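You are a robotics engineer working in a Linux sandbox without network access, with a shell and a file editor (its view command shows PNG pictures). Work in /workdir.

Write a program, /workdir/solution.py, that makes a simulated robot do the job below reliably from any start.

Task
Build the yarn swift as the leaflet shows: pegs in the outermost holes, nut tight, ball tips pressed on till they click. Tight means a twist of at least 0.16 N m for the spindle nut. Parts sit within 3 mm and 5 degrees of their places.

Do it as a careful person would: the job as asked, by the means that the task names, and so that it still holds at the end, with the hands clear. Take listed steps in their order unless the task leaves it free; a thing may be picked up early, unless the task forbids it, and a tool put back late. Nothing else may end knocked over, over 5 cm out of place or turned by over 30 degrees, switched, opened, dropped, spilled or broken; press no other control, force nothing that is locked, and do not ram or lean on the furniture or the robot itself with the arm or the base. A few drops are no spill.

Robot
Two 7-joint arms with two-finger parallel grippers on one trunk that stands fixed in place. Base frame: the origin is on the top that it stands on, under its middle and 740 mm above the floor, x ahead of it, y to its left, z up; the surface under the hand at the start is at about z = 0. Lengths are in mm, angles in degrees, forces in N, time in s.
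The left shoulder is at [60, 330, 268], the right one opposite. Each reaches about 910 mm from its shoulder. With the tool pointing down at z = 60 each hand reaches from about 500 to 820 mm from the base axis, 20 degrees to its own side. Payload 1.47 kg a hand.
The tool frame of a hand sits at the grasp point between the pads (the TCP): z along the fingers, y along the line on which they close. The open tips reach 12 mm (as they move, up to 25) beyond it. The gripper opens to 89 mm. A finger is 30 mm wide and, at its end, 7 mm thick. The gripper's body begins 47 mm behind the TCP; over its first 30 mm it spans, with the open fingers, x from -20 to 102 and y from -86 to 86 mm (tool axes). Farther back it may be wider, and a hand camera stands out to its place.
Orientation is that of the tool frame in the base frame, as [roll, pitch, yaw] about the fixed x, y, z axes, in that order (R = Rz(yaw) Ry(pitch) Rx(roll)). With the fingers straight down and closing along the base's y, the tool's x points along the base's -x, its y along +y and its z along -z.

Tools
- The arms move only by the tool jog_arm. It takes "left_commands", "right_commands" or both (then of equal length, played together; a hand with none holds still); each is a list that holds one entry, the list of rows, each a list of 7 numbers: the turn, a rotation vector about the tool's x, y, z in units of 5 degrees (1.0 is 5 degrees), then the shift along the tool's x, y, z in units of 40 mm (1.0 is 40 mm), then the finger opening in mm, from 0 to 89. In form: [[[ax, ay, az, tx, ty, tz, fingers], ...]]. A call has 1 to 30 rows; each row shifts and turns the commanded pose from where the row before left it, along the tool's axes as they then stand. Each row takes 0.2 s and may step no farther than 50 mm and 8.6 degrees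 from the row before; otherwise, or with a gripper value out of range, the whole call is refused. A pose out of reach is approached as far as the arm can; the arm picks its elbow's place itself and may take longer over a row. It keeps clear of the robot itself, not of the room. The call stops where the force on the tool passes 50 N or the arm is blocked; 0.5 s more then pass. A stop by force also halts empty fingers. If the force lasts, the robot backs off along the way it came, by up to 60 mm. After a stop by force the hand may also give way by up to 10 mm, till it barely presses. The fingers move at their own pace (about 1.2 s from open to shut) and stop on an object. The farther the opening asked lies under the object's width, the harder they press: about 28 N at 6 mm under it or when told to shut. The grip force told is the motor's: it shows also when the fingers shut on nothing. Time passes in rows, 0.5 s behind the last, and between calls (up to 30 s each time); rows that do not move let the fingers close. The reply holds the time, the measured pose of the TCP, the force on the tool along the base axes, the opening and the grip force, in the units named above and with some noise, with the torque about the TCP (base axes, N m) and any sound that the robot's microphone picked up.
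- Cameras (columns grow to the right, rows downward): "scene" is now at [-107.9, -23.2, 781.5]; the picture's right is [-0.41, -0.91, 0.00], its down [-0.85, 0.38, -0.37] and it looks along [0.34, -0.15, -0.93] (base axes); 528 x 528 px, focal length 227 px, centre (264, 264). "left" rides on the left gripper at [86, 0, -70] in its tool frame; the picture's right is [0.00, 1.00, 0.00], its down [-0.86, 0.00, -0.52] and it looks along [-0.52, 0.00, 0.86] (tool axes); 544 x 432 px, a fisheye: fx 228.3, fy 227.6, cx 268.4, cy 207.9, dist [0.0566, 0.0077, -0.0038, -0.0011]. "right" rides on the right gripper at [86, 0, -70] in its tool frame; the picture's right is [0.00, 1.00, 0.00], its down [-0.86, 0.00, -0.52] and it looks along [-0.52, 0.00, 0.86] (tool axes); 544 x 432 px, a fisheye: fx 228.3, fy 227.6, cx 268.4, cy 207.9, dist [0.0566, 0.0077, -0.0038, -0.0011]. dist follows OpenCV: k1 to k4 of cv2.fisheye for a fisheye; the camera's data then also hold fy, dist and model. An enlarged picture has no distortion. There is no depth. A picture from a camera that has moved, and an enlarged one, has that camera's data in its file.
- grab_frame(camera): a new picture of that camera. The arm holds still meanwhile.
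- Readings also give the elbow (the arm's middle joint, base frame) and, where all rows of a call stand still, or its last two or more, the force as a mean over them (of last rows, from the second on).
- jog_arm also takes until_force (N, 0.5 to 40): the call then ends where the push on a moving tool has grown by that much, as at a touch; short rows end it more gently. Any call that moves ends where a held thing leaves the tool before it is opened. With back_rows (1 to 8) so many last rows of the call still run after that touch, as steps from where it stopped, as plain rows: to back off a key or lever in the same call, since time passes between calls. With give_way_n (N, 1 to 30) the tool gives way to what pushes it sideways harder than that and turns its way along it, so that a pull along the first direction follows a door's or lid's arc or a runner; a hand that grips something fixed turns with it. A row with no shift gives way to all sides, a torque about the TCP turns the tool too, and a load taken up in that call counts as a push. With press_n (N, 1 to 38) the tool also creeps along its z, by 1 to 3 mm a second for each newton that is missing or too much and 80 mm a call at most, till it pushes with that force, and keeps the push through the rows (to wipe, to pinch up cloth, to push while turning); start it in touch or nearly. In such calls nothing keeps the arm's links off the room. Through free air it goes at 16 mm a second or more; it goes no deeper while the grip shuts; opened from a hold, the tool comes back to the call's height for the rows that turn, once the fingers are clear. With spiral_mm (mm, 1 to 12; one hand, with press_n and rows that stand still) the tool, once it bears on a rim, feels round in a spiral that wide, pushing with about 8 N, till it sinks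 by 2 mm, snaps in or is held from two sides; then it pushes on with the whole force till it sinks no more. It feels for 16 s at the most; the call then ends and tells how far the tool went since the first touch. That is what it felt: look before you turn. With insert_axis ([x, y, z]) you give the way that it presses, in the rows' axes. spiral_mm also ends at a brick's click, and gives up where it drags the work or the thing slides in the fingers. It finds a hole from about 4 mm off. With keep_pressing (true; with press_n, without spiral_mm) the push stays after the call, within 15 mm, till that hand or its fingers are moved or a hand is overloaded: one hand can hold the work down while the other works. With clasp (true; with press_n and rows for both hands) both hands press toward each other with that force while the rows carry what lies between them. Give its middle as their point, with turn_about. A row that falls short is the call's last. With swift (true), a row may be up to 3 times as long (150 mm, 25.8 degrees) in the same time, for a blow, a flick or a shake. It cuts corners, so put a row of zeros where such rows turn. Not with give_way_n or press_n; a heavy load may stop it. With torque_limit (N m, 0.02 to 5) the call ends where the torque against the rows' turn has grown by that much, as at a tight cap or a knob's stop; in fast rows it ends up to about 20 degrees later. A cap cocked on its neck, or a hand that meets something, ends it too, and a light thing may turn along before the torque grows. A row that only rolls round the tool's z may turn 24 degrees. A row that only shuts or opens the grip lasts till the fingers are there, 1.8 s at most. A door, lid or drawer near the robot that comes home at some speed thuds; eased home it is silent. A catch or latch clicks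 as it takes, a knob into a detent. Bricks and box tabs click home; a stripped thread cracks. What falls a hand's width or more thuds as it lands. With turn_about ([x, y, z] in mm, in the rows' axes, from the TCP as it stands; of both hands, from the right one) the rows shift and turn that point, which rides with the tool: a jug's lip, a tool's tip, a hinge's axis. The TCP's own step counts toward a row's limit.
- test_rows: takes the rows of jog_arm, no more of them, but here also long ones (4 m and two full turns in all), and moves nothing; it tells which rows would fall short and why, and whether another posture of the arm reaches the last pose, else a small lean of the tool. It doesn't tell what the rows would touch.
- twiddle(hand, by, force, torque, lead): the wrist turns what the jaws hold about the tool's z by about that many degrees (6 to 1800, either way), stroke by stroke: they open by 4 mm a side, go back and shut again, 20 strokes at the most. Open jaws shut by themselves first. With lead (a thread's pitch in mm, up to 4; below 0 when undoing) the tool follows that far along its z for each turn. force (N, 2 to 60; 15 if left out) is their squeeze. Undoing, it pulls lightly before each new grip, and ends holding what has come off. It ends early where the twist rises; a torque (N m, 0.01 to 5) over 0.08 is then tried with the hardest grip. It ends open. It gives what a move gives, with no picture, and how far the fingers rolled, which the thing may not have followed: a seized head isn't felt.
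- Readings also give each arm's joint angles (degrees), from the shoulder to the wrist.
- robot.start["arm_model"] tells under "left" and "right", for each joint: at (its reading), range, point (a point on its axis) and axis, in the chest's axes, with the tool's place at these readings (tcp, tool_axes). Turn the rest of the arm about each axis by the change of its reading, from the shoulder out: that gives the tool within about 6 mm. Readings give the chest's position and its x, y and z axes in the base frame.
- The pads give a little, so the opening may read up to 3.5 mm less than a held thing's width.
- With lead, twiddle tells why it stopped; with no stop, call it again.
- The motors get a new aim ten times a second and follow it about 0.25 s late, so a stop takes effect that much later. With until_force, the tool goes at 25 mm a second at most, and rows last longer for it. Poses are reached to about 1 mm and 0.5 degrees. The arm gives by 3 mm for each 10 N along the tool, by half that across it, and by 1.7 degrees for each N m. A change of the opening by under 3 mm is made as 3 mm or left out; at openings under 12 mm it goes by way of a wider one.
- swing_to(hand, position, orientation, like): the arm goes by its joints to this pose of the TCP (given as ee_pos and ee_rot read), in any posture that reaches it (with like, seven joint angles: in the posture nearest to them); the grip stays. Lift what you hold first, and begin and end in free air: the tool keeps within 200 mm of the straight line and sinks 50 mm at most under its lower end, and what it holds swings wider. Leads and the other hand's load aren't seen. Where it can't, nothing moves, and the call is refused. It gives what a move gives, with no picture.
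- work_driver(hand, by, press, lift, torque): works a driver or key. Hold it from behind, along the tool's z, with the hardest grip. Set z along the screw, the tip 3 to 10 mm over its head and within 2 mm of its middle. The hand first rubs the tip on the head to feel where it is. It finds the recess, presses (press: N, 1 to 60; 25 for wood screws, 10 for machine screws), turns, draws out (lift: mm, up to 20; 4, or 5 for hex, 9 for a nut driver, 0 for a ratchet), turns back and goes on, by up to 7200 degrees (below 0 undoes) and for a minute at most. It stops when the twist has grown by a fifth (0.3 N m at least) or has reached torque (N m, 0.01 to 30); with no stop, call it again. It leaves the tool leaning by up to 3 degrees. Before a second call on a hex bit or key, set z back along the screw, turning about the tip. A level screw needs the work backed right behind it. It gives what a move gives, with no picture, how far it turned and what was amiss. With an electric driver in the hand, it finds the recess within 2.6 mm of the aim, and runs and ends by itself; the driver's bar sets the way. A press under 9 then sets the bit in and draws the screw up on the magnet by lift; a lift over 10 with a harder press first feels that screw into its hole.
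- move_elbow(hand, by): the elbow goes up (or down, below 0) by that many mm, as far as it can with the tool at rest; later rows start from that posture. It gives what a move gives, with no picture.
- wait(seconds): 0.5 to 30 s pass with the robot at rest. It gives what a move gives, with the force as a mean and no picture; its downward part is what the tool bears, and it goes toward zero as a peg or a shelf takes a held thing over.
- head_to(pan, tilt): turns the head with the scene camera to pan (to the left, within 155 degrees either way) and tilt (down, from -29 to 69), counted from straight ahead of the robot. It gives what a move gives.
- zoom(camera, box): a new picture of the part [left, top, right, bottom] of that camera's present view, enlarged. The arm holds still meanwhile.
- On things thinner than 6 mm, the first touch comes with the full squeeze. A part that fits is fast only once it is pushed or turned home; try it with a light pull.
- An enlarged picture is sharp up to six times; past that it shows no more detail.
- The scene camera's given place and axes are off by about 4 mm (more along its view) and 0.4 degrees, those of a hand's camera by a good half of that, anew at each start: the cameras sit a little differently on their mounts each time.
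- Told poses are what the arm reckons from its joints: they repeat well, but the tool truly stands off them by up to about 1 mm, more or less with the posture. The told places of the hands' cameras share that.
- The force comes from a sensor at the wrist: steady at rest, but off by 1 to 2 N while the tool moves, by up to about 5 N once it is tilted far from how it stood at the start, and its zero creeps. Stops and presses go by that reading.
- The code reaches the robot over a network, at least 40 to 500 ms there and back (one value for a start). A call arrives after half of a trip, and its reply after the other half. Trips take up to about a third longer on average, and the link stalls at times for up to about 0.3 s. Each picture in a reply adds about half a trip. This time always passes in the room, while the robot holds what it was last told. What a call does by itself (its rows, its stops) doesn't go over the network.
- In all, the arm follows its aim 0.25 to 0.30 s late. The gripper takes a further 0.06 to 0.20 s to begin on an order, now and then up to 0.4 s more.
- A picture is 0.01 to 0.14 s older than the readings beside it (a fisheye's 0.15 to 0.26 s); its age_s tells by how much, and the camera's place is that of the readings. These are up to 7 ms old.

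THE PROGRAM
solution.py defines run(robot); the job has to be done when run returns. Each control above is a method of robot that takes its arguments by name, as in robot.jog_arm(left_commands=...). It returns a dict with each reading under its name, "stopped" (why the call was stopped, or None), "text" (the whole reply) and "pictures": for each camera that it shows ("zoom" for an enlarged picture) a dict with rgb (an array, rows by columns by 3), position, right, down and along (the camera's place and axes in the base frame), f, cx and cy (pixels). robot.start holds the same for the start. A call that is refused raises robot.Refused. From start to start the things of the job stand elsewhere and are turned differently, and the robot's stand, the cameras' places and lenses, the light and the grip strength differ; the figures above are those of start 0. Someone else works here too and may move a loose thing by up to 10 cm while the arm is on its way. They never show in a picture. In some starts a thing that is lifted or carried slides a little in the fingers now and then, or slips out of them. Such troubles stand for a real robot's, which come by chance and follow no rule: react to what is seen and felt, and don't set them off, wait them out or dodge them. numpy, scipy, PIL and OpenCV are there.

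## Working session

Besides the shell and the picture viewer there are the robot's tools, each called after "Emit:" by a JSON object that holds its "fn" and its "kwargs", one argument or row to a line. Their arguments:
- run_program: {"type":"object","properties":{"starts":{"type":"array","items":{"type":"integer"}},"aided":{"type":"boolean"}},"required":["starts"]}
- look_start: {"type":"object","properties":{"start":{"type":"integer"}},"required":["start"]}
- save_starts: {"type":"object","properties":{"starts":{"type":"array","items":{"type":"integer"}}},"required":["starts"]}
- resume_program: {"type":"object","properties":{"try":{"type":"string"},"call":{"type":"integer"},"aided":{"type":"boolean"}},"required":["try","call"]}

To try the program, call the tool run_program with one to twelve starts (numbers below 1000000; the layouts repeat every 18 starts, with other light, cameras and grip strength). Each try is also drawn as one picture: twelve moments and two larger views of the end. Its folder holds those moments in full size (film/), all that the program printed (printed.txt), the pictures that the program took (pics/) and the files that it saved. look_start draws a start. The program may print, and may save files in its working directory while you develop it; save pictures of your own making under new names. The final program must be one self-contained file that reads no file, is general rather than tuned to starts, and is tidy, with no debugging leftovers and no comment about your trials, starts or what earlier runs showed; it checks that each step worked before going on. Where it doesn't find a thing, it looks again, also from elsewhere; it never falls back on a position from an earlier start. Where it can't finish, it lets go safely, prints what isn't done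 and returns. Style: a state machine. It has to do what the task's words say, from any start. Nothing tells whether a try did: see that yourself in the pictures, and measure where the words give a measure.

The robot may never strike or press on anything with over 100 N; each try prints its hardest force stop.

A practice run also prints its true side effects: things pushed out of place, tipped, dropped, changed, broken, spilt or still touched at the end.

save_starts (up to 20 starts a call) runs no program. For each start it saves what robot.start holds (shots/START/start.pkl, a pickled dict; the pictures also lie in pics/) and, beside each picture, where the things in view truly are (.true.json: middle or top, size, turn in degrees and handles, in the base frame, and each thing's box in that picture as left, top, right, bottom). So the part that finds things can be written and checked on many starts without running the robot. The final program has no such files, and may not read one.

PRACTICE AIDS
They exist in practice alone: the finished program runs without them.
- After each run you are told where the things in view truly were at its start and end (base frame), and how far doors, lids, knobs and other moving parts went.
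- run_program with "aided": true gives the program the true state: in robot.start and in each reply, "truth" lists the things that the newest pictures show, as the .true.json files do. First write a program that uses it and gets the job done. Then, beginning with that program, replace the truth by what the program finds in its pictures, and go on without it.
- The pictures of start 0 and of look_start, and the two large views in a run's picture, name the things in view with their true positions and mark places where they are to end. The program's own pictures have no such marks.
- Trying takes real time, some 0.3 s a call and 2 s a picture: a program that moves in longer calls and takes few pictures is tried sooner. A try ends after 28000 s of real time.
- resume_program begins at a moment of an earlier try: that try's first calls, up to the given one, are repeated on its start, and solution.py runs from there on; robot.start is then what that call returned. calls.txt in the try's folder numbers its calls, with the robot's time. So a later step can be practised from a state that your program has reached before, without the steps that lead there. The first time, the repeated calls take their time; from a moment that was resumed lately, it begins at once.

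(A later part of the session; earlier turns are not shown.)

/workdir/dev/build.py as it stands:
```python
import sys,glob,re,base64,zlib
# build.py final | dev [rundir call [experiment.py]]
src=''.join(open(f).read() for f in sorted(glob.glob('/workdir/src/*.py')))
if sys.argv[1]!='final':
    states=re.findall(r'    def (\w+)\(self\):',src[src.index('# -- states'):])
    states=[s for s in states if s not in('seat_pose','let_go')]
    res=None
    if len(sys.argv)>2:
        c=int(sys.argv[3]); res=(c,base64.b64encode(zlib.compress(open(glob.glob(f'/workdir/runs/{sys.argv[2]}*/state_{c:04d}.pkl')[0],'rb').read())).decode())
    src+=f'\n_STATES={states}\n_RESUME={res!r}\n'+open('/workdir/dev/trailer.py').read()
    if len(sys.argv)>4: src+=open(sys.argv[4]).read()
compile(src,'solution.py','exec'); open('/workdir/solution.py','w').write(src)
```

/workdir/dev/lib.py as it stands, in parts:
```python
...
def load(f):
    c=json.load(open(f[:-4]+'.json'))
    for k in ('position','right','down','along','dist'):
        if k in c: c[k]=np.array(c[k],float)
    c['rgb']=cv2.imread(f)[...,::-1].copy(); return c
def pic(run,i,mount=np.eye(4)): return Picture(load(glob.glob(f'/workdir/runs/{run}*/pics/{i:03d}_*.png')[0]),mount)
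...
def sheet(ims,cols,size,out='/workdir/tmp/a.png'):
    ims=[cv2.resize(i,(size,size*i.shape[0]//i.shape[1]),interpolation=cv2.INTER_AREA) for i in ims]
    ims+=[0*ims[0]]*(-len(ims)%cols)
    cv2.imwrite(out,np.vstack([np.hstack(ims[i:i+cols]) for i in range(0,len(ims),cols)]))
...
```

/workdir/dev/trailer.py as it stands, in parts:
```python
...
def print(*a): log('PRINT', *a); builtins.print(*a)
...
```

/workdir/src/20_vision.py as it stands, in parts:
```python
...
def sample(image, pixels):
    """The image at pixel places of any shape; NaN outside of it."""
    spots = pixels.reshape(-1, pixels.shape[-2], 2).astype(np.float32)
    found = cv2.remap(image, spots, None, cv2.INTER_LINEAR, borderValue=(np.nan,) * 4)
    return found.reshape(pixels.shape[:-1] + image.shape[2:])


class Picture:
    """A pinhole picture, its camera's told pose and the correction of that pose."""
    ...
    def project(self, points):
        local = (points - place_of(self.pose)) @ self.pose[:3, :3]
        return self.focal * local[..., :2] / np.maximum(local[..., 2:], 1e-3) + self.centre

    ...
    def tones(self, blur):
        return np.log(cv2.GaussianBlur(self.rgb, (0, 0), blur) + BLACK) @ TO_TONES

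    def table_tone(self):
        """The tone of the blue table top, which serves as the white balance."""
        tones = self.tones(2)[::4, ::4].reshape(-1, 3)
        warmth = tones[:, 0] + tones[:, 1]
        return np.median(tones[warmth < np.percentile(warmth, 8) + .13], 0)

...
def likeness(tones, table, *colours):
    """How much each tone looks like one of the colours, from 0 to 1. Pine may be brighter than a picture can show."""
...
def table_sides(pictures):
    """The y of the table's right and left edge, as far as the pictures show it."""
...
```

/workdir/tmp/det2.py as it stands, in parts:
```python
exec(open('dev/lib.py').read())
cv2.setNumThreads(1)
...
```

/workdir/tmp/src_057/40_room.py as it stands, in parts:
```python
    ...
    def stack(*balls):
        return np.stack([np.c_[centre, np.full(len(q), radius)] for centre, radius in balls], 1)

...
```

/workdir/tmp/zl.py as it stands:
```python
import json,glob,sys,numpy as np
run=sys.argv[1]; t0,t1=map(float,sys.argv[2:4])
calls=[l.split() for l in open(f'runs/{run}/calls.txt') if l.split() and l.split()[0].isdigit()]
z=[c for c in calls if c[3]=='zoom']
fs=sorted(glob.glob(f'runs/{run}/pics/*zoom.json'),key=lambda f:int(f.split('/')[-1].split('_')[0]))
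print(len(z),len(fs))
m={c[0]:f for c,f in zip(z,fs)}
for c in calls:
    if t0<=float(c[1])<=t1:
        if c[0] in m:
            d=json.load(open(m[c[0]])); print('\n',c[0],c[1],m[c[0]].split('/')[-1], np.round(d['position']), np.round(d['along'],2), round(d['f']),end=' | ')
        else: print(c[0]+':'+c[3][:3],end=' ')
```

```bash
cd /workdir && python3 tmp/zl.py 057_start157 850 1400 | awk '{print substr($0,1,110)}'
```

```text
134 134
479:jog 480:jog 481:jog 482:jog 483:jog 484:jog 485:jog 486:jog 487:jog 488:jog 489:jog 490:jog 491:jog 492:jo
 502 879.5 551_zoom.json [469. 112. 307.] [-0.5  -0.15 -0.86] 985 | 
 503 879.7 552_zoom.json [469. 112. 307.] [-0.5  -0.15 -0.86] 1653 | 504:swi 505:swi 506:jog 
 507 883.9 556_zoom.json [ 171. -167.  210.] [-0.28  0.66 -0.69] 729 | 508:jog 509:jog 510:jog 511:jog 512:jog
 514 892.4 563_zoom.json [ 172. -166.  141.] [-0.28  0.66 -0.69] 464 | 515:jog 516:jog 517:swi 518:swi 
 519 900.5 568_zoom.json [226. 521. 266.] [-0.34 -0.64 -0.69] 470 | 
 520 900.7 569_zoom.json [226. 521. 266.] [-0.34 -0.64 -0.69] 1591 | 521:jog 522:jog 523:jog 524:jog 525:jog 5
 541 925.2 591_zoom.json [228. 526. 208.] [-0.34 -0.65 -0.68] 463 | 542:jog 543:jog 544:jog 545:jog 546:jog 54
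 563 952.7 613_zoom.json [223. 514. 298.] [-0.28 -0.53 -0.8 ] 989 | 
 564 952.9 614_zoom.json [223. 514. 298.] [-0.28 -0.53 -0.8 ] 1634 | 565:jog 566:jog 567:jog 568:jog 569:jog 5
 587 982.5 638_zoom.json [216. 505. 297.] [-0.28 -0.53 -0.8 ] 970 | 
 588 982.6 639_zoom.json [216. 505. 297.] [-0.28 -0.53 -0.8 ] 1624 | 589:jog 590:jog 591:jog 592:jog 593:jog 5
 611 1013.1 663_zoom.json [246. 468. 299.] [-0.51 -0.32 -0.8 ] 989 | 
 612 1013.3 664_zoom.json [246. 468. 299.] [-0.51 -0.32 -0.8 ] 1629 | 613:swi 614:swi 615:jog 
 616 1019.4 668_zoom.json [ 165. -212.  166.] [ 0.25  0.45 -0.86] 1376 | 617:jog 618:jog 619:jog 620:jog 621:j
 627 1031.3 679_zoom.json [ 165. -211.   96.] [ 0.25  0.45 -0.86] 798 | 628:jog 629:jog 630:swi 631:swi 
 632 1039.6 684_zoom.json [513. 298. 333.] [-0.37  0.36 -0.86] 798 | 
 633 1039.8 685_zoom.json [514. 298. 333.] [-0.37  0.36 -0.86] 1694 | 634:jog 635:jog 636:jog 637:jog 638:jog 
 653 1065.0 706_zoom.json [506. 316. 278.] [-0.37  0.36 -0.86] 798 | 
 654 1065.2 707_zoom.json [506. 316. 278.] [-0.37  0.36 -0.86] 891 | 655:jog 656:jog 657:jog 658:jog 659:jog 6
 684 1103.3 737_zoom.json [505. 314. 321.] [-0.37  0.36 -0.85] 947 | 
 685 1103.6 738_zoom.json [505. 314. 321.] [-0.37  0.36 -0.85] 1645 | 686:swi 687:swi 688:jog 
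 689 1109.7 742_zoom.json [ 332. -220.  166.] [-0.26  0.45 -0.86] 1376 | 690:jog 691:jog 692:jog 693:jog 694:j
 696 1118.1 749_zoom.json [ 333. -218.   97.] [-0.26  0.45 -0.86] 798 | 697:jog 698:jog 699:swi 
 700 1124.6 754_zoom.json [150.  61. 333.] [-0.18  0.49 -0.85] 798 | 
 701 1124.8 755_zoom.json [150.  61. 333.] [-0.18  0.49 -0.85] 1694 | 702:jog 703:jog 704:jog 705:jog 706:jog 
 720 1146.8 774_zoom.json [149.  56. 280.] [-0.18  0.49 -0.85] 813 | 
 721 1146.9 775_zoom.json [149.  56. 280.] [-0.18  0.49 -0.85] 908 | 722:jog 723:jog 724:jog 725:jog 726:jog 7
 746 1177.3 800_zoom.json [149.  56. 321.] [-0.18  0.48 -0.86] 948 | 
 747 1177.5 801_zoom.json [149.  56. 321.] [-0.18  0.48 -0.86] 1642 | 748:swi 749:jog 
 750 1181.7 805_zoom.json [ 253. -181.  149.] [-0.69 -0.01 -0.73] 1329 | 751:jog 752:jog 753:jog 754:jog 755:j
 759 1192.2 814_zoom.json [ 256. -178.   78.] [-0.69 -0.01 -0.73] 825 | 760:jog 761:jog 762:swi 
 763 1198.4 818_zoom.json [482. 165. 316.] [-0.54 -0.42 -0.73] 825 | 
 764 1198.6 819_zoom.json [482. 165. 316.] [-0.54 -0.42 -0.73] 1680 | 765:jog 766:jog 767:jog 768:jog 769:jog 
 782 1219.5 837_zoom.json [482. 161. 261.] [-0.54 -0.42 -0.73] 825 | 
 783 1219.6 838_zoom.json [482. 161. 261.] [-0.54 -0.42 -0.73] 928 | 784:jog 785:jog 786:jog 787:jog 788:jog 7
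 808 1250.0 864_zoom.json [468. 148. 322.] [-0.41 -0.31 -0.86] 948 | 
 809 1250.2 865_zoom.json [468. 148. 322.] [-0.41 -0.31 -0.86] 1642 | 810:swi 811:swi 812:jog 
 813 1254.2 869_zoom.json [155. -98. 149.] [-0.66  0.18 -0.73] 1329 | 814:jog 815:jog 816:jog 817:jog 818:jog 
 822 1264.4 878_zoom.json [158. -95.  80.] [-0.66  0.18 -0.73] 828 | 823:jog 824:jog 825:swi 826:swi 
 827 1272.3 883_zoom.json [232. 467. 316.] [-0.54 -0.42 -0.73] 840 | 
 828 1272.5 884_zoom.json [232. 467. 316.] [-0.54 -0.42 -0.73] 1680 | 829:jog 830:jog 831:swi 
 832 1276.4 888_zoom.json [333. 188. 309.] [-0.31  0.42 -0.85] 1666 | 
 833 1276.8 889_zoom.json [333. 188. 310.] [-0.31  0.41 -0.85] 290 | 834:swi 835:swi 
 836 1280.4 892_zoom.json [146. 518. 317.] [ 0.09 -0.67 -0.73] 844 | 
 837 1280.6 893_zoom.json [146. 518. 317.] [ 0.09 -0.67 -0.73] 1680 | 838:jog 839:jog 840:jog 841:jog 842:jog 
 850 1297.0 906_zoom.json [149. 522. 261.] [ 0.1  -0.68 -0.73] 841 | 
 851 1297.1 907_zoom.json [149. 522. 261.] [ 0.1  -0.68 -0.73] 929 | 852:jog 853:jog 854:jog 855:jog 856:jog 8
 877 1332.5 934_zoom.json [151. 512. 311.] [ 0.08 -0.6  -0.8 ] 951 | 
 878 1332.7 935_zoom.json [151. 512. 312.] [ 0.08 -0.6  -0.8 ] 1606 | 879:jog 880:swi 
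 881 1337.0 938_zoom.json [330. 186. 270.] [-0.3   0.42 -0.85] 1691 | 
 882 1337.4 939_zoom.json [331. 187. 270.] [-0.3   0.42 -0.86] 290 | 883:swi 884:swi 
```

```bash
cd /workdir && cat > tmp/v3.py <<'EOF'
exec(open('dev/lib.py').read())
ims=[]
for i in (569,591,613,614,638,639,663,664,884,893,934,935):
    im=cv2.resize(pic('057_start157',i).rgb.astype(np.uint8)[...,::-1].copy(),(544,544)); cv2.putText(im,str(i),(4,26),0,.9,(0,255,255),2); ims.append(im)
sheet(ims,4,360)
EOF
python3 tmp/v3.py
```

```text
(no output)
```

View /workdir/tmp/a.png

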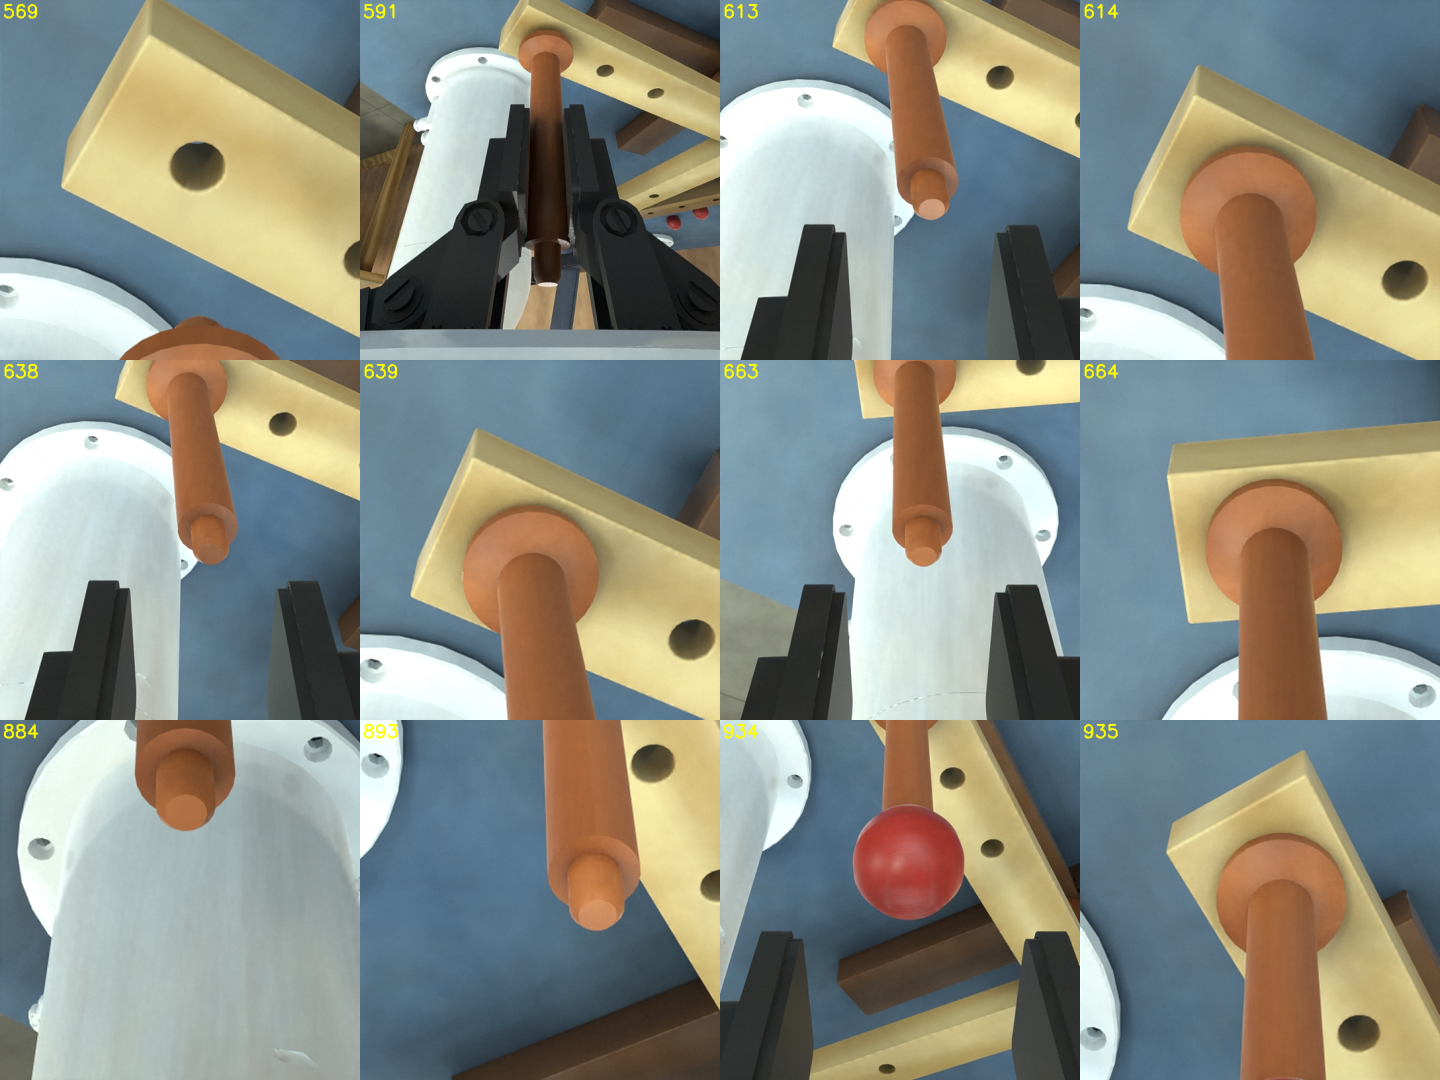

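```bash
cd /workdir && python3 tmp/mock.py 0.02 11 2>&1 | tail -3; python3 dev/build.py final; python3 tmp/unused.py; awk 'length>120' solution.py | wc -l; rm -rf tmp/src_058; cp -r src tmp/src_058; cp solution.py tmp/final_058.py; diff tmp/final_057.py solution.py; grep -n "open(\|truth\|pickle\|import " solution.py
```

```text
The yarn swift is built.
11 11 built 16 calls 696
unused top run
unused local edges eye 169
unused local edges eye 182
unused local edges eye 192
unused local edges eye 707
['        trials = fine + [*seeds[i], yaws[scores[:, i].argmax()]]', '        rates = rate(trials[:, :2], trials[:, 2])', '        x, y, yaw = trials[rates >= rates.max() * .97].mean(0)', '    def score(trial):', '        trace = Trace(picture, solids, trial)']
0
314a315
> BLACK = 6
355c356
<         return np.log(cv2.GaussianBlur(self.rgb, (0, 0), blur) + 6) @ TO_TONES
---
>         return np.log(cv2.GaussianBlur(self.rgb, (0, 0), blur) + BLACK) @ TO_TONES
371,373c372,378
< def likeness(tones, *colours):
<     """How much each tone looks like one of the colours, from 0 to 1."""
<     miss = np.min([np.sum(((tones - COLOURS[c][0]) / COLOURS[c][1]) ** 2, -1) for c in colours], 0)
---
> def likeness(tones, table, *colours):
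>     """How much each tone looks like one of the colours, from 0 to 1. Pine may be brighter than a picture can show."""
>     looks = {colour: (table + COLOURS[colour][0], COLOURS[colour][1]) for colour in colours}
>     if 'pine' in looks:
>         middle, spread = looks['pine']
>         looks['washed out'] = np.minimum(middle @ inv(TO_TONES), math.log(255 + BLACK)) @ TO_TONES, spread
>     miss = np.min([np.sum(((tones - middle) / spread) ** 2, -1) for middle, spread in looks.values()], 0)
420,422c425,427
<     tones = sample(picture.tones(.8), picture.project(ground)) - picture.table_tone()
<     own = likeness(tones, *colours)
<     around = likeness(tones, 'table', *(('cherry',) if kind == 'rack' else ()))
---
>     tones, table = sample(picture.tones(.8), picture.project(ground)), picture.table_tone()
>     own = likeness(tones, table, *colours)
>     around = likeness(tones, table, 'table', *(('cherry',) if kind == 'rack' else ()))
456c461
<     blue = np.max([likeness(sample(p.tones(.8), p.project(ground)) - p.table_tone(), 'table') for p in pictures], 0)
---
>     blue = np.max([likeness(sample(p.tones(.8), p.project(ground)), p.table_tone(), 'table') for p in pictures], 0)
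6:import math
7:from collections import namedtuple
8:from contextlib import suppress
9:from copy import copy
10:from itertools import islice, product
12:import cv2
13:import numpy as np
14:from scipy.optimize import least_squares
15:from scipy.sparse.csgraph import dijkstra
16:from scipy.spatial.transform import Rotation as Rot
```

Emit:
{"fn": "run_program", "kwargs": {
  "starts": [158,159,160,161,162,163,164,165,166,167,168,173]
}}

```text
start 158: the program ran to its end; ended at 1219 s after 767 calls; force stops 0; side effects: none; picture: runs/058_start158/film.png
truly, at the start (base frame, mm): 
truly, at the end (base frame, mm): swift base middle [286.0, 333.0, 58.0], turned -44.0 degrees; cross foot middle [286.0, 333.0, 11.0], turned -134.0 degrees; spacer column middle [286.0, 333.0, 42.0], turned -31.0 degrees; bearing ring middle [286.0, 333.0, 92.0], turned -17.0 degrees; bearing ring middle [286.0, 333.0, 66.0], turned -31.0 degrees; swift arm middle [286.0, 333.0, 79.0], turned -41.0 degrees; swift arm middle [287.0, 333.0, 79.0], turned 49.0 degrees; yarn peg middle [436.0, 201.0, 130.0], turned -26.0 degrees; yarn peg middle [418.0, 483.0, 130.0], turned 3.0 degrees; yarn peg middle [137.0, 465.0, 130.0], turned 32.0 degrees; yarn peg middle [155.0, 183.0, 130.0], turned -102.0 degrees; spindle nut middle [286.0, 333.0, 105.0], turned 101.0 degrees; ball tip middle [137.0, 465.0, 190.0], turned 162.0 degrees; ball tip middle [436.0, 201.0, 189.0], turned 90.0 degrees; ball tip middle [155.0, 183.0, 189.0], turned 24.0 degrees; ball tip middle [418.0, 483.0, 189.0], turned 46.0 degrees
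the fingers did not close on the spacer
the lower arm is not where it was seen
The yarn swift is built.

start 159: the program ran to its end; ended at 1227 s after 779 calls; force stops 0; side effects: none; picture: runs/058_start159/film.png
truly, at the start (base frame, mm): 
truly, at the end (base frame, mm): swift base middle [283.0, -390.0, 58.0], turned -63.0 degrees; cross foot middle [283.0, -390.0, 11.0], turned 28.0 degrees; spacer column middle [283.0, -390.0, 42.0], turned -34.0 degrees; bearing ring middle [284.0, -389.0, 92.0], turned 17.0 degrees; swift arm middle [284.0, -390.0, 79.0], turned -64.0 degrees; swift arm middle [284.0, -390.0, 79.0], turned 26.0 degrees; yarn peg middle [104.0, -479.0, 130.0], turned -94.0 degrees; yarn peg middle [463.0, -303.0, 130.0], turned -19.0 degrees; yarn peg middle [195.0, -211.0, 130.0], turned 11.0 degrees; yarn peg middle [372.0, -569.0, 130.0], turned -79.0 degrees; spindle nut middle [283.0, -390.0, 105.0], turned 94.0 degrees; ball tip middle [105.0, -479.0, 189.0], turned 37.0 degrees; ball tip middle [372.0, -568.0, 190.0], turned 46.0 degrees; ball tip middle [463.0, -303.0, 189.0], turned 80.0 degrees; ball tip middle [195.0, -211.0, 189.0], turned 49.0 degrees
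the ball is not where it was seen
The yarn swift is built.

start 160: the program ran to its end; ended at 1181 s after 739 calls; force stops 0; side effects: none; picture: runs/058_start160/film.png
truly, at the start (base frame, mm): 
truly, at the end (base frame, mm): swift base middle [279.0, -219.0, 58.0], turned -106.0 degrees; cross foot middle [278.0, -219.0, 11.0], turned -16.0 degrees; spacer column middle [278.0, -219.0, 42.0], turned -36.0 degrees; bearing ring middle [279.0, -219.0, 92.0], turned 55.0 degrees; swift arm middle [279.0, -219.0, 79.0], turned 72.0 degrees; swift arm middle [279.0, -219.0, 79.0], turned -18.0 degrees; yarn peg middle [89.0, -157.0, 130.0], turned 58.0 degrees; yarn peg middle [469.0, -280.0, 130.0], turned -33.0 degrees; yarn peg middle [340.0, -28.0, 130.0], turned -4.0 degrees; yarn peg middle [218.0, -409.0, 130.0], turned -78.0 degrees; spindle nut middle [279.0, -219.0, 105.0], turned 171.0 degrees; ball tip middle [89.0, -157.0, 189.0], turned 141.0 degrees; ball tip middle [218.0, -409.0, 189.0], turned 30.0 degrees; ball tip middle [469.0, -280.0, 189.0], turned 79.0 degrees; ball tip middle [340.0, -28.0, 189.0], turned 77.0 degrees
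The yarn swift is built.

start 161: the program ran to its end; ended at 1396 s after 911 calls; force stops 0; side effects: none; picture: runs/058_start161/film.png
truly, at the start (base frame, mm): 
truly, at the end (base frame, mm): swift base middle [305.0, 208.0, 58.0], turned -61.0 degrees; cross foot middle [305.0, 208.0, 11.0], turned 29.0 degrees; spacer column middle [305.0, 208.0, 42.0], turned -84.0 degrees; bearing ring middle [306.0, 208.0, 92.0], turned 124.0 degrees; bearing ring middle [305.0, 208.0, 66.0], turned -52.0 degrees; swift arm middle [306.0, 207.0, 79.0], turned -60.0 degrees; swift arm middle [306.0, 207.0, 79.0], turned 30.0 degrees; yarn peg middle [480.0, 306.0, 130.0], turned 1.0 degrees; yarn peg middle [132.0, 109.0, 130.0], turned -76.0 degrees; yarn peg middle [207.0, 381.0, 130.0], turned 0.0 degrees; yarn peg middle [405.0, 34.0, 130.0], turned -62.0 degrees; spindle nut middle [305.0, 208.0, 105.0], turned -119.0 degrees; ball tip middle [207.0, 381.0, 189.0], turned 127.0 degrees; ball tip middle [132.0, 109.0, 189.0], turned 28.0 degrees; ball tip middle [405.0, 34.0, 189.0], turned 60.0 degrees; ball tip middle [480.0, 306.0, 189.0], turned 57.0 degrees
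the left arm was stopped: stopped (left hand): the held thing left the tool; the commanded pose is now the measured one
the fingers did not close on the washer
the nut does not run down
The yarn swift is built.

start 162: the program ran to its end; ended at 33 s after 30 calls; force stops 0; side effects: none; picture: runs/058_start162/film.png
truly, at the start (base frame, mm): 
truly, at the end (base frame, mm): 
the right hand has no free way to [  310. -1040.   430.]
the right hand has no free way to [  250. -1100.   430.]
the right hand has no free way to [ 380. -970.  430.]
the right hand has no free way to [  310. -1040.   430.]
the right hand has no free way to [  250. -1100.   430.]
the right hand has no free way to [ 380. -970.  430.]
the right hand has no free way to [  310. -1040.   430.]
the right hand has no free way to [  250. -1100.   430.]
the right hand has no free way to [ 380. -970.  430.]
the right hand has no free way to [  310. -1040.   430.]
the right hand has no free way to [  250. -1100.   430.]
the right hand has no free way to [ 380. -970.  430.]
Not done: base, foot, spacer, washer, lower arm, upper arm, washer, nut, peg, peg, peg, peg, ball, ball, ball, ball

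start 163: the program ran to its end; ended at 1814 s after 933 calls; force stops 0; side effects: none; picture: runs/058_start163/film.png
truly, at the start (base frame, mm): 
truly, at the end (base frame, mm): swift base middle [276.0, 364.0, 58.0], turned -39.0 degrees; cross foot middle [275.0, 364.0, 11.0], turned -129.0 degrees; spacer column middle [276.0, 364.0, 42.0], turned 13.0 degrees; bearing ring middle [276.0, 365.0, 92.0], turned -140.0 degrees; swift arm middle [276.0, 364.0, 79.0], turned -39.0 degrees; swift arm middle [276.0, 364.0, 79.0], turned 51.0 degrees; yarn peg middle [151.0, 209.0, 130.0], turned -70.0 degrees; yarn peg middle [402.0, 519.0, 130.0], turned 4.0 degrees; yarn peg middle [431.0, 238.0, 130.0], turned -41.0 degrees; yarn peg middle [122.0, 491.0, 130.0], turned 35.0 degrees; spindle nut middle [276.0, 364.0, 105.0], turned 64.0 degrees; ball tip middle [151.0, 209.0, 189.0], turned 35.0 degrees; ball tip middle [402.0, 519.0, 189.0], turned 122.0 degrees; ball tip middle [122.0, 491.0, 190.0], turned 125.0 degrees; ball tip middle [431.0, 238.0, 189.0], turned 45.0 degrees
the left hand was stopped: stopped in row 7 (left hand): the held thing left the tool; the commanded pose is now the measured one
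the left hand was stopped: stopped in row 12 (left hand): the force on the tool changed by as much as was asked; the commanded pose now lies on the row's line, as far along as the tool got
the foot is not where it was seen
the foot is not where it was seen
the nut does not get tight
The yarn swift is built.

start 164: the program ran to its end; ended at 1713 s after 851 calls; force stops 0; side effects: none; picture: runs/058_start164/film.png
truly, at the start (base frame, mm): 
truly, at the end (base frame, mm): swift base middle [304.0, -270.0, 58.0], turned -121.0 degrees; cross foot middle [303.0, -270.0, 11.0], turned 149.0 degrees; spacer column middle [303.0, -270.0, 42.0], turned -6.0 degrees; bearing ring middle [303.0, -270.0, 66.0], turned 24.0 degrees; bearing ring middle [304.0, -270.0, 92.0], turned -38.0 degrees; swift arm middle [304.0, -269.0, 79.0], turned 57.0 degrees; swift arm middle [304.0, -269.0, 79.0], turned -32.0 degrees; yarn peg middle [473.0, -376.0, 130.0], turned -61.0 degrees; yarn peg middle [135.0, -163.0, 130.0], turned 59.0 degrees; yarn peg middle [196.0, -437.0, 130.0], turned -63.0 degrees; yarn peg middle [412.0, -102.0, 130.0], turned -4.0 degrees; spindle nut middle [304.0, -270.0, 105.0], turned 120.0 degrees; ball tip middle [196.0, -437.0, 190.0], turned 68.0 degrees; ball tip middle [412.0, -103.0, 190.0], turned 93.0 degrees; ball tip middle [135.0, -163.0, 189.0], turned 160.0 degrees; ball tip middle [473.0, -376.0, 189.0], turned 66.0 degrees
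the right hand was stopped: stopped in row 6 (right hand): the held thing left the tool; the commanded pose is now the measured one
the right hand was stopped: stopped in row 10 (right hand): the held thing left the tool; the commanded pose is now the measured one
the ball has caught on an edge
The yarn swift is built.

start 165: the program ran to its end; ended at 1500 s after 770 calls; force stops 0; side effects: none; picture: runs/058_start165/film.png
truly, at the start (base frame, mm): 
truly, at the end (base frame, mm): swift base middle [297.0, 365.0, 58.0], turned -40.0 degrees; cross foot middle [296.0, 365.0, 11.0], turned 51.0 degrees; spacer column middle [296.0, 365.0, 42.0], turned -41.0 degrees; bearing ring middle [297.0, 366.0, 92.0], turned -87.0 degrees; swift arm middle [297.0, 365.0, 79.0], turned -39.0 degrees; swift arm middle [297.0, 365.0, 79.0], turned 51.0 degrees; yarn peg middle [451.0, 239.0, 130.0], turned -6.0 degrees; yarn peg middle [143.0, 492.0, 130.0], turned 49.0 degrees; yarn peg middle [171.0, 210.0, 130.0], turned -70.0 degrees; yarn peg middle [423.0, 520.0, 130.0], turned -10.0 degrees; spindle nut middle [297.0, 365.0, 105.0], turned 24.0 degrees; ball tip middle [143.0, 492.0, 189.0], turned 121.0 degrees; ball tip middle [171.0, 210.0, 189.0], turned -20.0 degrees; ball tip middle [423.0, 520.0, 189.0], turned 121.0 degrees; ball tip middle [451.0, 239.0, 189.0], turned 57.0 degrees
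The yarn swift is built.

start 166: the program ran to its end; ended at 1594 s after 815 calls; force stops 0; side effects: none; picture: runs/058_start166/film.png
truly, at the start (base frame, mm): 
truly, at the end (base frame, mm): swift base middle [273.0, -309.0, 58.0], turned -132.0 degrees; cross foot middle [273.0, -309.0, 11.0], turned -42.0 degrees; bearing ring middle [273.0, -310.0, 92.0], turned 13.0 degrees; swift arm middle [273.0, -309.0, 79.0], turned 47.0 degrees; swift arm middle [274.0, -309.0, 79.0], turned -42.0 degrees; yarn peg middle [126.0, -174.0, 130.0], turned 56.0 degrees; yarn peg middle [421.0, -444.0, 130.0], turned -40.0 degrees; yarn peg middle [137.0, -456.0, 130.0], turned -101.0 degrees; yarn peg middle [409.0, -163.0, 130.0], turned -26.0 degrees; spindle nut middle [273.0, -309.0, 105.0], turned 139.0 degrees; ball tip middle [421.0, -444.0, 189.0], turned 73.0 degrees; ball tip middle [409.0, -163.0, 189.0], turned 91.0 degrees; ball tip middle [126.0, -174.0, 189.0], turned 141.0 degrees; ball tip middle [137.0, -456.0, 189.0], turned 8.0 degrees
the right hand was stopped: stopped in row 11 (right hand): the held thing left the tool; the commanded pose is now the measured one
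the right arm was stopped: stopped (right hand): the held thing left the tool; the commanded pose is now the measured one
The yarn swift is built.

start 167: the program ran to its end; ended at 1200 s after 764 calls; force stops 0; side effects: none; picture: runs/058_start167/film.png
truly, at the start (base frame, mm): 
truly, at the end (base frame, mm): swift base middle [282.0, 369.0, 58.0], turned -116.0 degrees; cross foot middle [281.0, 369.0, 11.0], turned 154.0 degrees; spacer column middle [281.0, 369.0, 42.0], turned 4.0 degrees; bearing ring middle [282.0, 368.0, 92.0], turned -39.0 degrees; bearing ring middle [281.0, 369.0, 66.0], turned 4.0 degrees; swift arm middle [282.0, 369.0, 79.0], turned 64.0 degrees; swift arm middle [282.0, 369.0, 79.0], turned -26.0 degrees; yarn peg middle [103.0, 458.0, 130.0], turned 58.0 degrees; yarn peg middle [461.0, 280.0, 130.0], turned -28.0 degrees; yarn peg middle [371.0, 547.0, 130.0], turned 2.0 degrees; yarn peg middle [193.0, 190.0, 130.0], turned -87.0 degrees; spindle nut middle [282.0, 369.0, 105.0], turned 32.0 degrees; ball tip middle [103.0, 458.0, 189.0], turned 172.0 degrees; ball tip middle [370.0, 546.0, 190.0], turned 71.0 degrees; ball tip middle [461.0, 280.0, 189.0], turned 113.0 degrees; ball tip middle [193.0, 190.0, 189.0], turned 10.0 degrees
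The yarn swift is built.

start 168: the program ran to its end; ended at 482 s after 267 calls; force stops 0; side effects: none; picture: runs/058_start168/film.png
truly, at the start (base frame, mm): 
truly, at the end (base frame, mm): swift base middle [271.0, -298.0, 58.0], turned -126.0 degrees; cross foot middle [353.0, 53.0, 20.0], turned -2.0 degrees; spacer column middle [350.0, -742.0, 20.0], turned -117.0 degrees; bearing ring middle [71.0, -769.0, 4.0], turned -100.0 degrees; bearing ring middle [250.0, -791.0, 4.0], turned -79.0 degrees; swift arm middle [280.0, -80.0, 9.0], turned 8.0 degrees; swift arm middle [307.0, 17.0, 9.0], turned -2.0 degrees; yarn peg middle [133.0, -563.0, 64.0], turned -99.0 degrees; yarn peg middle [188.0, -572.0, 64.0], turned -99.0 degrees; yarn peg middle [242.0, -580.0, 64.0], turned -99.0 degrees; yarn peg middle [296.0, -589.0, 64.0], turned -99.0 degrees; spindle nut middle [161.0, -813.0, 8.0], turned -37.0 degrees; ball tip middle [37.0, -582.0, 12.0], turned -11.0 degrees; ball tip middle [67.0, -669.0, 12.0], turned -31.0 degrees; ball tip middle [175.0, -718.0, 12.0], turned -12.0 degrees; ball tip middle [241.0, -665.0, 12.0], turned -17.0 degrees
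the right arm was stopped: stopped (right hand): the held thing left the tool; the commanded pose is now the measured one
the foot is not where it was seen
the foot is not where it was seen
the foot was not found
the foot was not found
the foot was not found
the foot was not found
the foot was not found
the foot was not found
the foot was not found
the foot was not found
the foot was not found
Not done: foot, spacer, washer, lower arm, upper arm, washer, nut, peg, peg, peg, peg, ball, ball, ball, ball

start 173: the program ran to its end; ended at 1279 s after 815 calls; force stops 0; side effects: none; picture: runs/058_start173/film.png
truly, at the start (base frame, mm): 
truly, at the end (base frame, mm): swift base middle [276.0, 267.0, 58.0], turned -60.0 degrees; cross foot middle [275.0, 266.0, 11.0], turned -150.0 degrees; spacer column middle [276.0, 267.0, 42.0], turned -24.0 degrees; bearing ring middle [276.0, 267.0, 92.0], turned -75.0 degrees; bearing ring middle [276.0, 266.0, 66.0], turned -101.0 degrees; swift arm middle [276.0, 266.0, 79.0], turned -61.0 degrees; swift arm middle [276.0, 266.0, 79.0], turned 29.0 degrees; yarn peg middle [101.0, 171.0, 130.0], turned -123.0 degrees; yarn peg middle [372.0, 91.0, 130.0], turned -92.0 degrees; yarn peg middle [179.0, 442.0, 130.0], turned -16.0 degrees; yarn peg middle [452.0, 361.0, 130.0], turned -63.0 degrees; spindle nut middle [276.0, 267.0, 105.0], turned 38.0 degrees; ball tip middle [101.0, 171.0, 189.0], turned 44.0 degrees; ball tip middle [452.0, 361.0, 189.0], turned 84.0 degrees; ball tip middle [372.0, 91.0, 189.0], turned 43.0 degrees; ball tip middle [179.0, 442.0, 189.0], turned 108.0 degrees
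the fingers did not close on the washer
The yarn swift is built.
```

```bash
cd /workdir && cat > tmp/v3.py <<'EOF'
exec(open('dev/lib.py').read())
ims=[]
for run in ('058_start162','053_start144'):
    P=Picture(load(f'runs/{run}/pics/000_scene.png'))
    ys = np.arange(-1300., 1300, 10)
    ground = np.stack(np.meshgrid(np.arange(0., 700, 10), ys, [0.]), -1)[:, :, 0]
    blue=likeness(sample(P.tones(.8), P.project(ground)), P.table_tone(), 'table')
    print(run,table_sides([P]),P.table_tone()); print({int(y):int(n) for y,n in zip(ys,np.sum(blue>.6,1)) if n})
    im=P.rgb.astype(np.uint8)[...,::-1].copy(); ims.append(im.copy())
    for u in P.project(ground)[blue>.6]: cv2.circle(im,tuple(int(v) for v in u),1,(0,255,0),-1)
    ims.append(im)
sheet(ims,2,600)
EOF
python3 tmp/v3.py
```

```text
058_start162 (np.float64(-1300.0), np.float64(710.0)) [-0.13 -0.03  4.86]
{-1300: 54, -1290: 55, -1280: 55, -1270: 55, -1260: 55, -1250: 55, -1240: 56, -1230: 56, -1220: 56, -1210: 56, -1200: 56, -1190: 56, -1180: 56, -1170: 57, -1160: 57, -1150: 57, -1140: 57, -1130: 57, -1120: 57, -1110: 58, -1100: 58, -1090: 58, -1080: 58, -1070: 58, -1060: 58, -1050: 58, -1040: 58, -1030: 58, -1020: 58, -1010: 59, -1000: 59, -990: 59, -980: 59, -970: 59, -960: 59, -950: 59, -940: 58, -930: 58, -920: 54, -910: 44, -900: 50, -890: 46, -880: 40, -870: 36, -860: 34, -850: 35, -840: 37, -830: 57, -820: 58, -810: 59, -800: 60, -790: 59, -780: 60, -770: 62, -760: 64, -750: 64, -740: 63, -730: 63, -720: 64, -710: 68, -700: 70, -690: 70, -680: 66, -670: 65, -660: 63, -650: 65, -640: 61, -630: 58, -620: 52, -610: 51, -600: 51, -590: 52, -580: 51, -570: 47, -560: 45, -550: 37, -540: 41, -530: 39, -520: 39, -510: 39, -500: 39, -490: 33, -480: 31, -470: 31, -460: 27, -450: 29, -440: 34, -430: 36, -420: 38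, -410: 29, -400: 32, -390: 40, -380: 37, -370: 34, -360: 34, -350: 36, -340: 36, -330: 36, -320: 36, -310: 36, -300: 37, -290: 38, -280: 37, -270: 42, -260: 44, -250: 44, -240: 44, -230: 43, -220: 44, -210: 44, -200: 42, -190: 42, -180: 42, -170: 42, -160: 40, -150: 41, -140: 41, -130: 41, -120: 40, -110: 40, -100: 41, -90: 53, -80: 59, -70: 64, -60: 67, -50: 70, -40: 68, -30: 66, -20: 70, -10: 67, 0: 66, 10: 66, 20: 66, 30: 68, 40: 62, 50: 52, 60: 46, 70: 36, 80: 27, 90: 33, 100: 45, 110: 54, 120: 65, 130: 70, 140: 69, 150: 25, 160: 23, 170: 23, 180: 24, 190: 58, 200: 70, 210: 70, 220: 70, 230: 50, 240: 39, 250: 38, 260: 39, 270: 39, 280: 58, 290: 65, 300: 61, 310: 60, 320: 57, 330: 60, 340: 60, 350: 60, 360: 60, 370: 58, 380: 56, 390: 54, 400: 53, 410: 52, 420: 52, 430: 53, 440: 52, 450: 52, 460: 53, 470: 57, 480: 66, 490: 27, 500: 19, 510: 18, 520: 18, 530: 19, 540: 19, 550: 18, 560: 19, 570: 18, 580: 18, 590: 18, 600: 18, 610: 16, 620: 15, 630: 13, 640: 11, 650: 15, 660: 14, 670: 15, 680: 15, 690: 15, 700: 16, 710: 14}
053_start144 (np.float64(-910.0), np.float64(480.0)) [-0.12 -0.09  4.48]
{-910: 11, -900: 11, -890: 11, -880: 11, -870: 12, -860: 12, -850: 13, -840: 13, -830: 15, -820: 30, -810: 36, -800: 35, -790: 34, -780: 33, -770: 33, -760: 31, -750: 29, -740: 29, -730: 30, -720: 32, -710: 34, -700: 34, -690: 32, -680: 32, -670: 33, -660: 37, -650: 36, -640: 32, -630: 31, -620: 32, -610: 35, -600: 38, -590: 37, -580: 36, -570: 32, -560: 28, -550: 25, -540: 22, -530: 20, -520: 18, -510: 18, -500: 15, -490: 15, -480: 16, -470: 16, -460: 17, -450: 18, -440: 22, -430: 24, -420: 26, -410: 30, -400: 40, -390: 38, -380: 34, -370: 33, -360: 32, -350: 31, -340: 32, -330: 31, -320: 32, -310: 33, -300: 34, -290: 36, -280: 37, -270: 43, -260: 44, -250: 44, -240: 44, -230: 43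, -220: 43, -210: 43, -200: 43, -190: 42, -180: 42, -170: 42, -160: 41, -150: 41, -140: 41, -130: 41, -120: 41, -110: 40, -100: 45, -90: 57, -80: 61, -70: 64, -60: 70, -50: 68, -40: 65, -30: 69, -20: 70, -10: 70, 0: 70, 10: 70, 20: 70, 30: 70, 40: 56, 50: 50, 60: 40, 70: 29, 80: 28, 90: 39, 100: 49, 110: 60, 120: 70, 130: 70, 140: 32, 150: 24, 160: 23, 170: 24, 180: 41, 190: 70, 200: 70, 210: 70, 220: 58, 230: 40, 240: 39, 250: 39, 260: 39, 270: 49, 280: 63, 290: 60, 300: 60, 310: 58, 320: 57, 330: 57, 340: 58, 350: 56, 360: 56, 370: 57, 380: 55, 390: 55, 400: 53, 410: 53, 420: 52, 430: 51, 440: 51, 450: 50, 460: 49, 470: 48, 480: 48, 670: 1, 680: 1, 690: 1, 700: 2}
```

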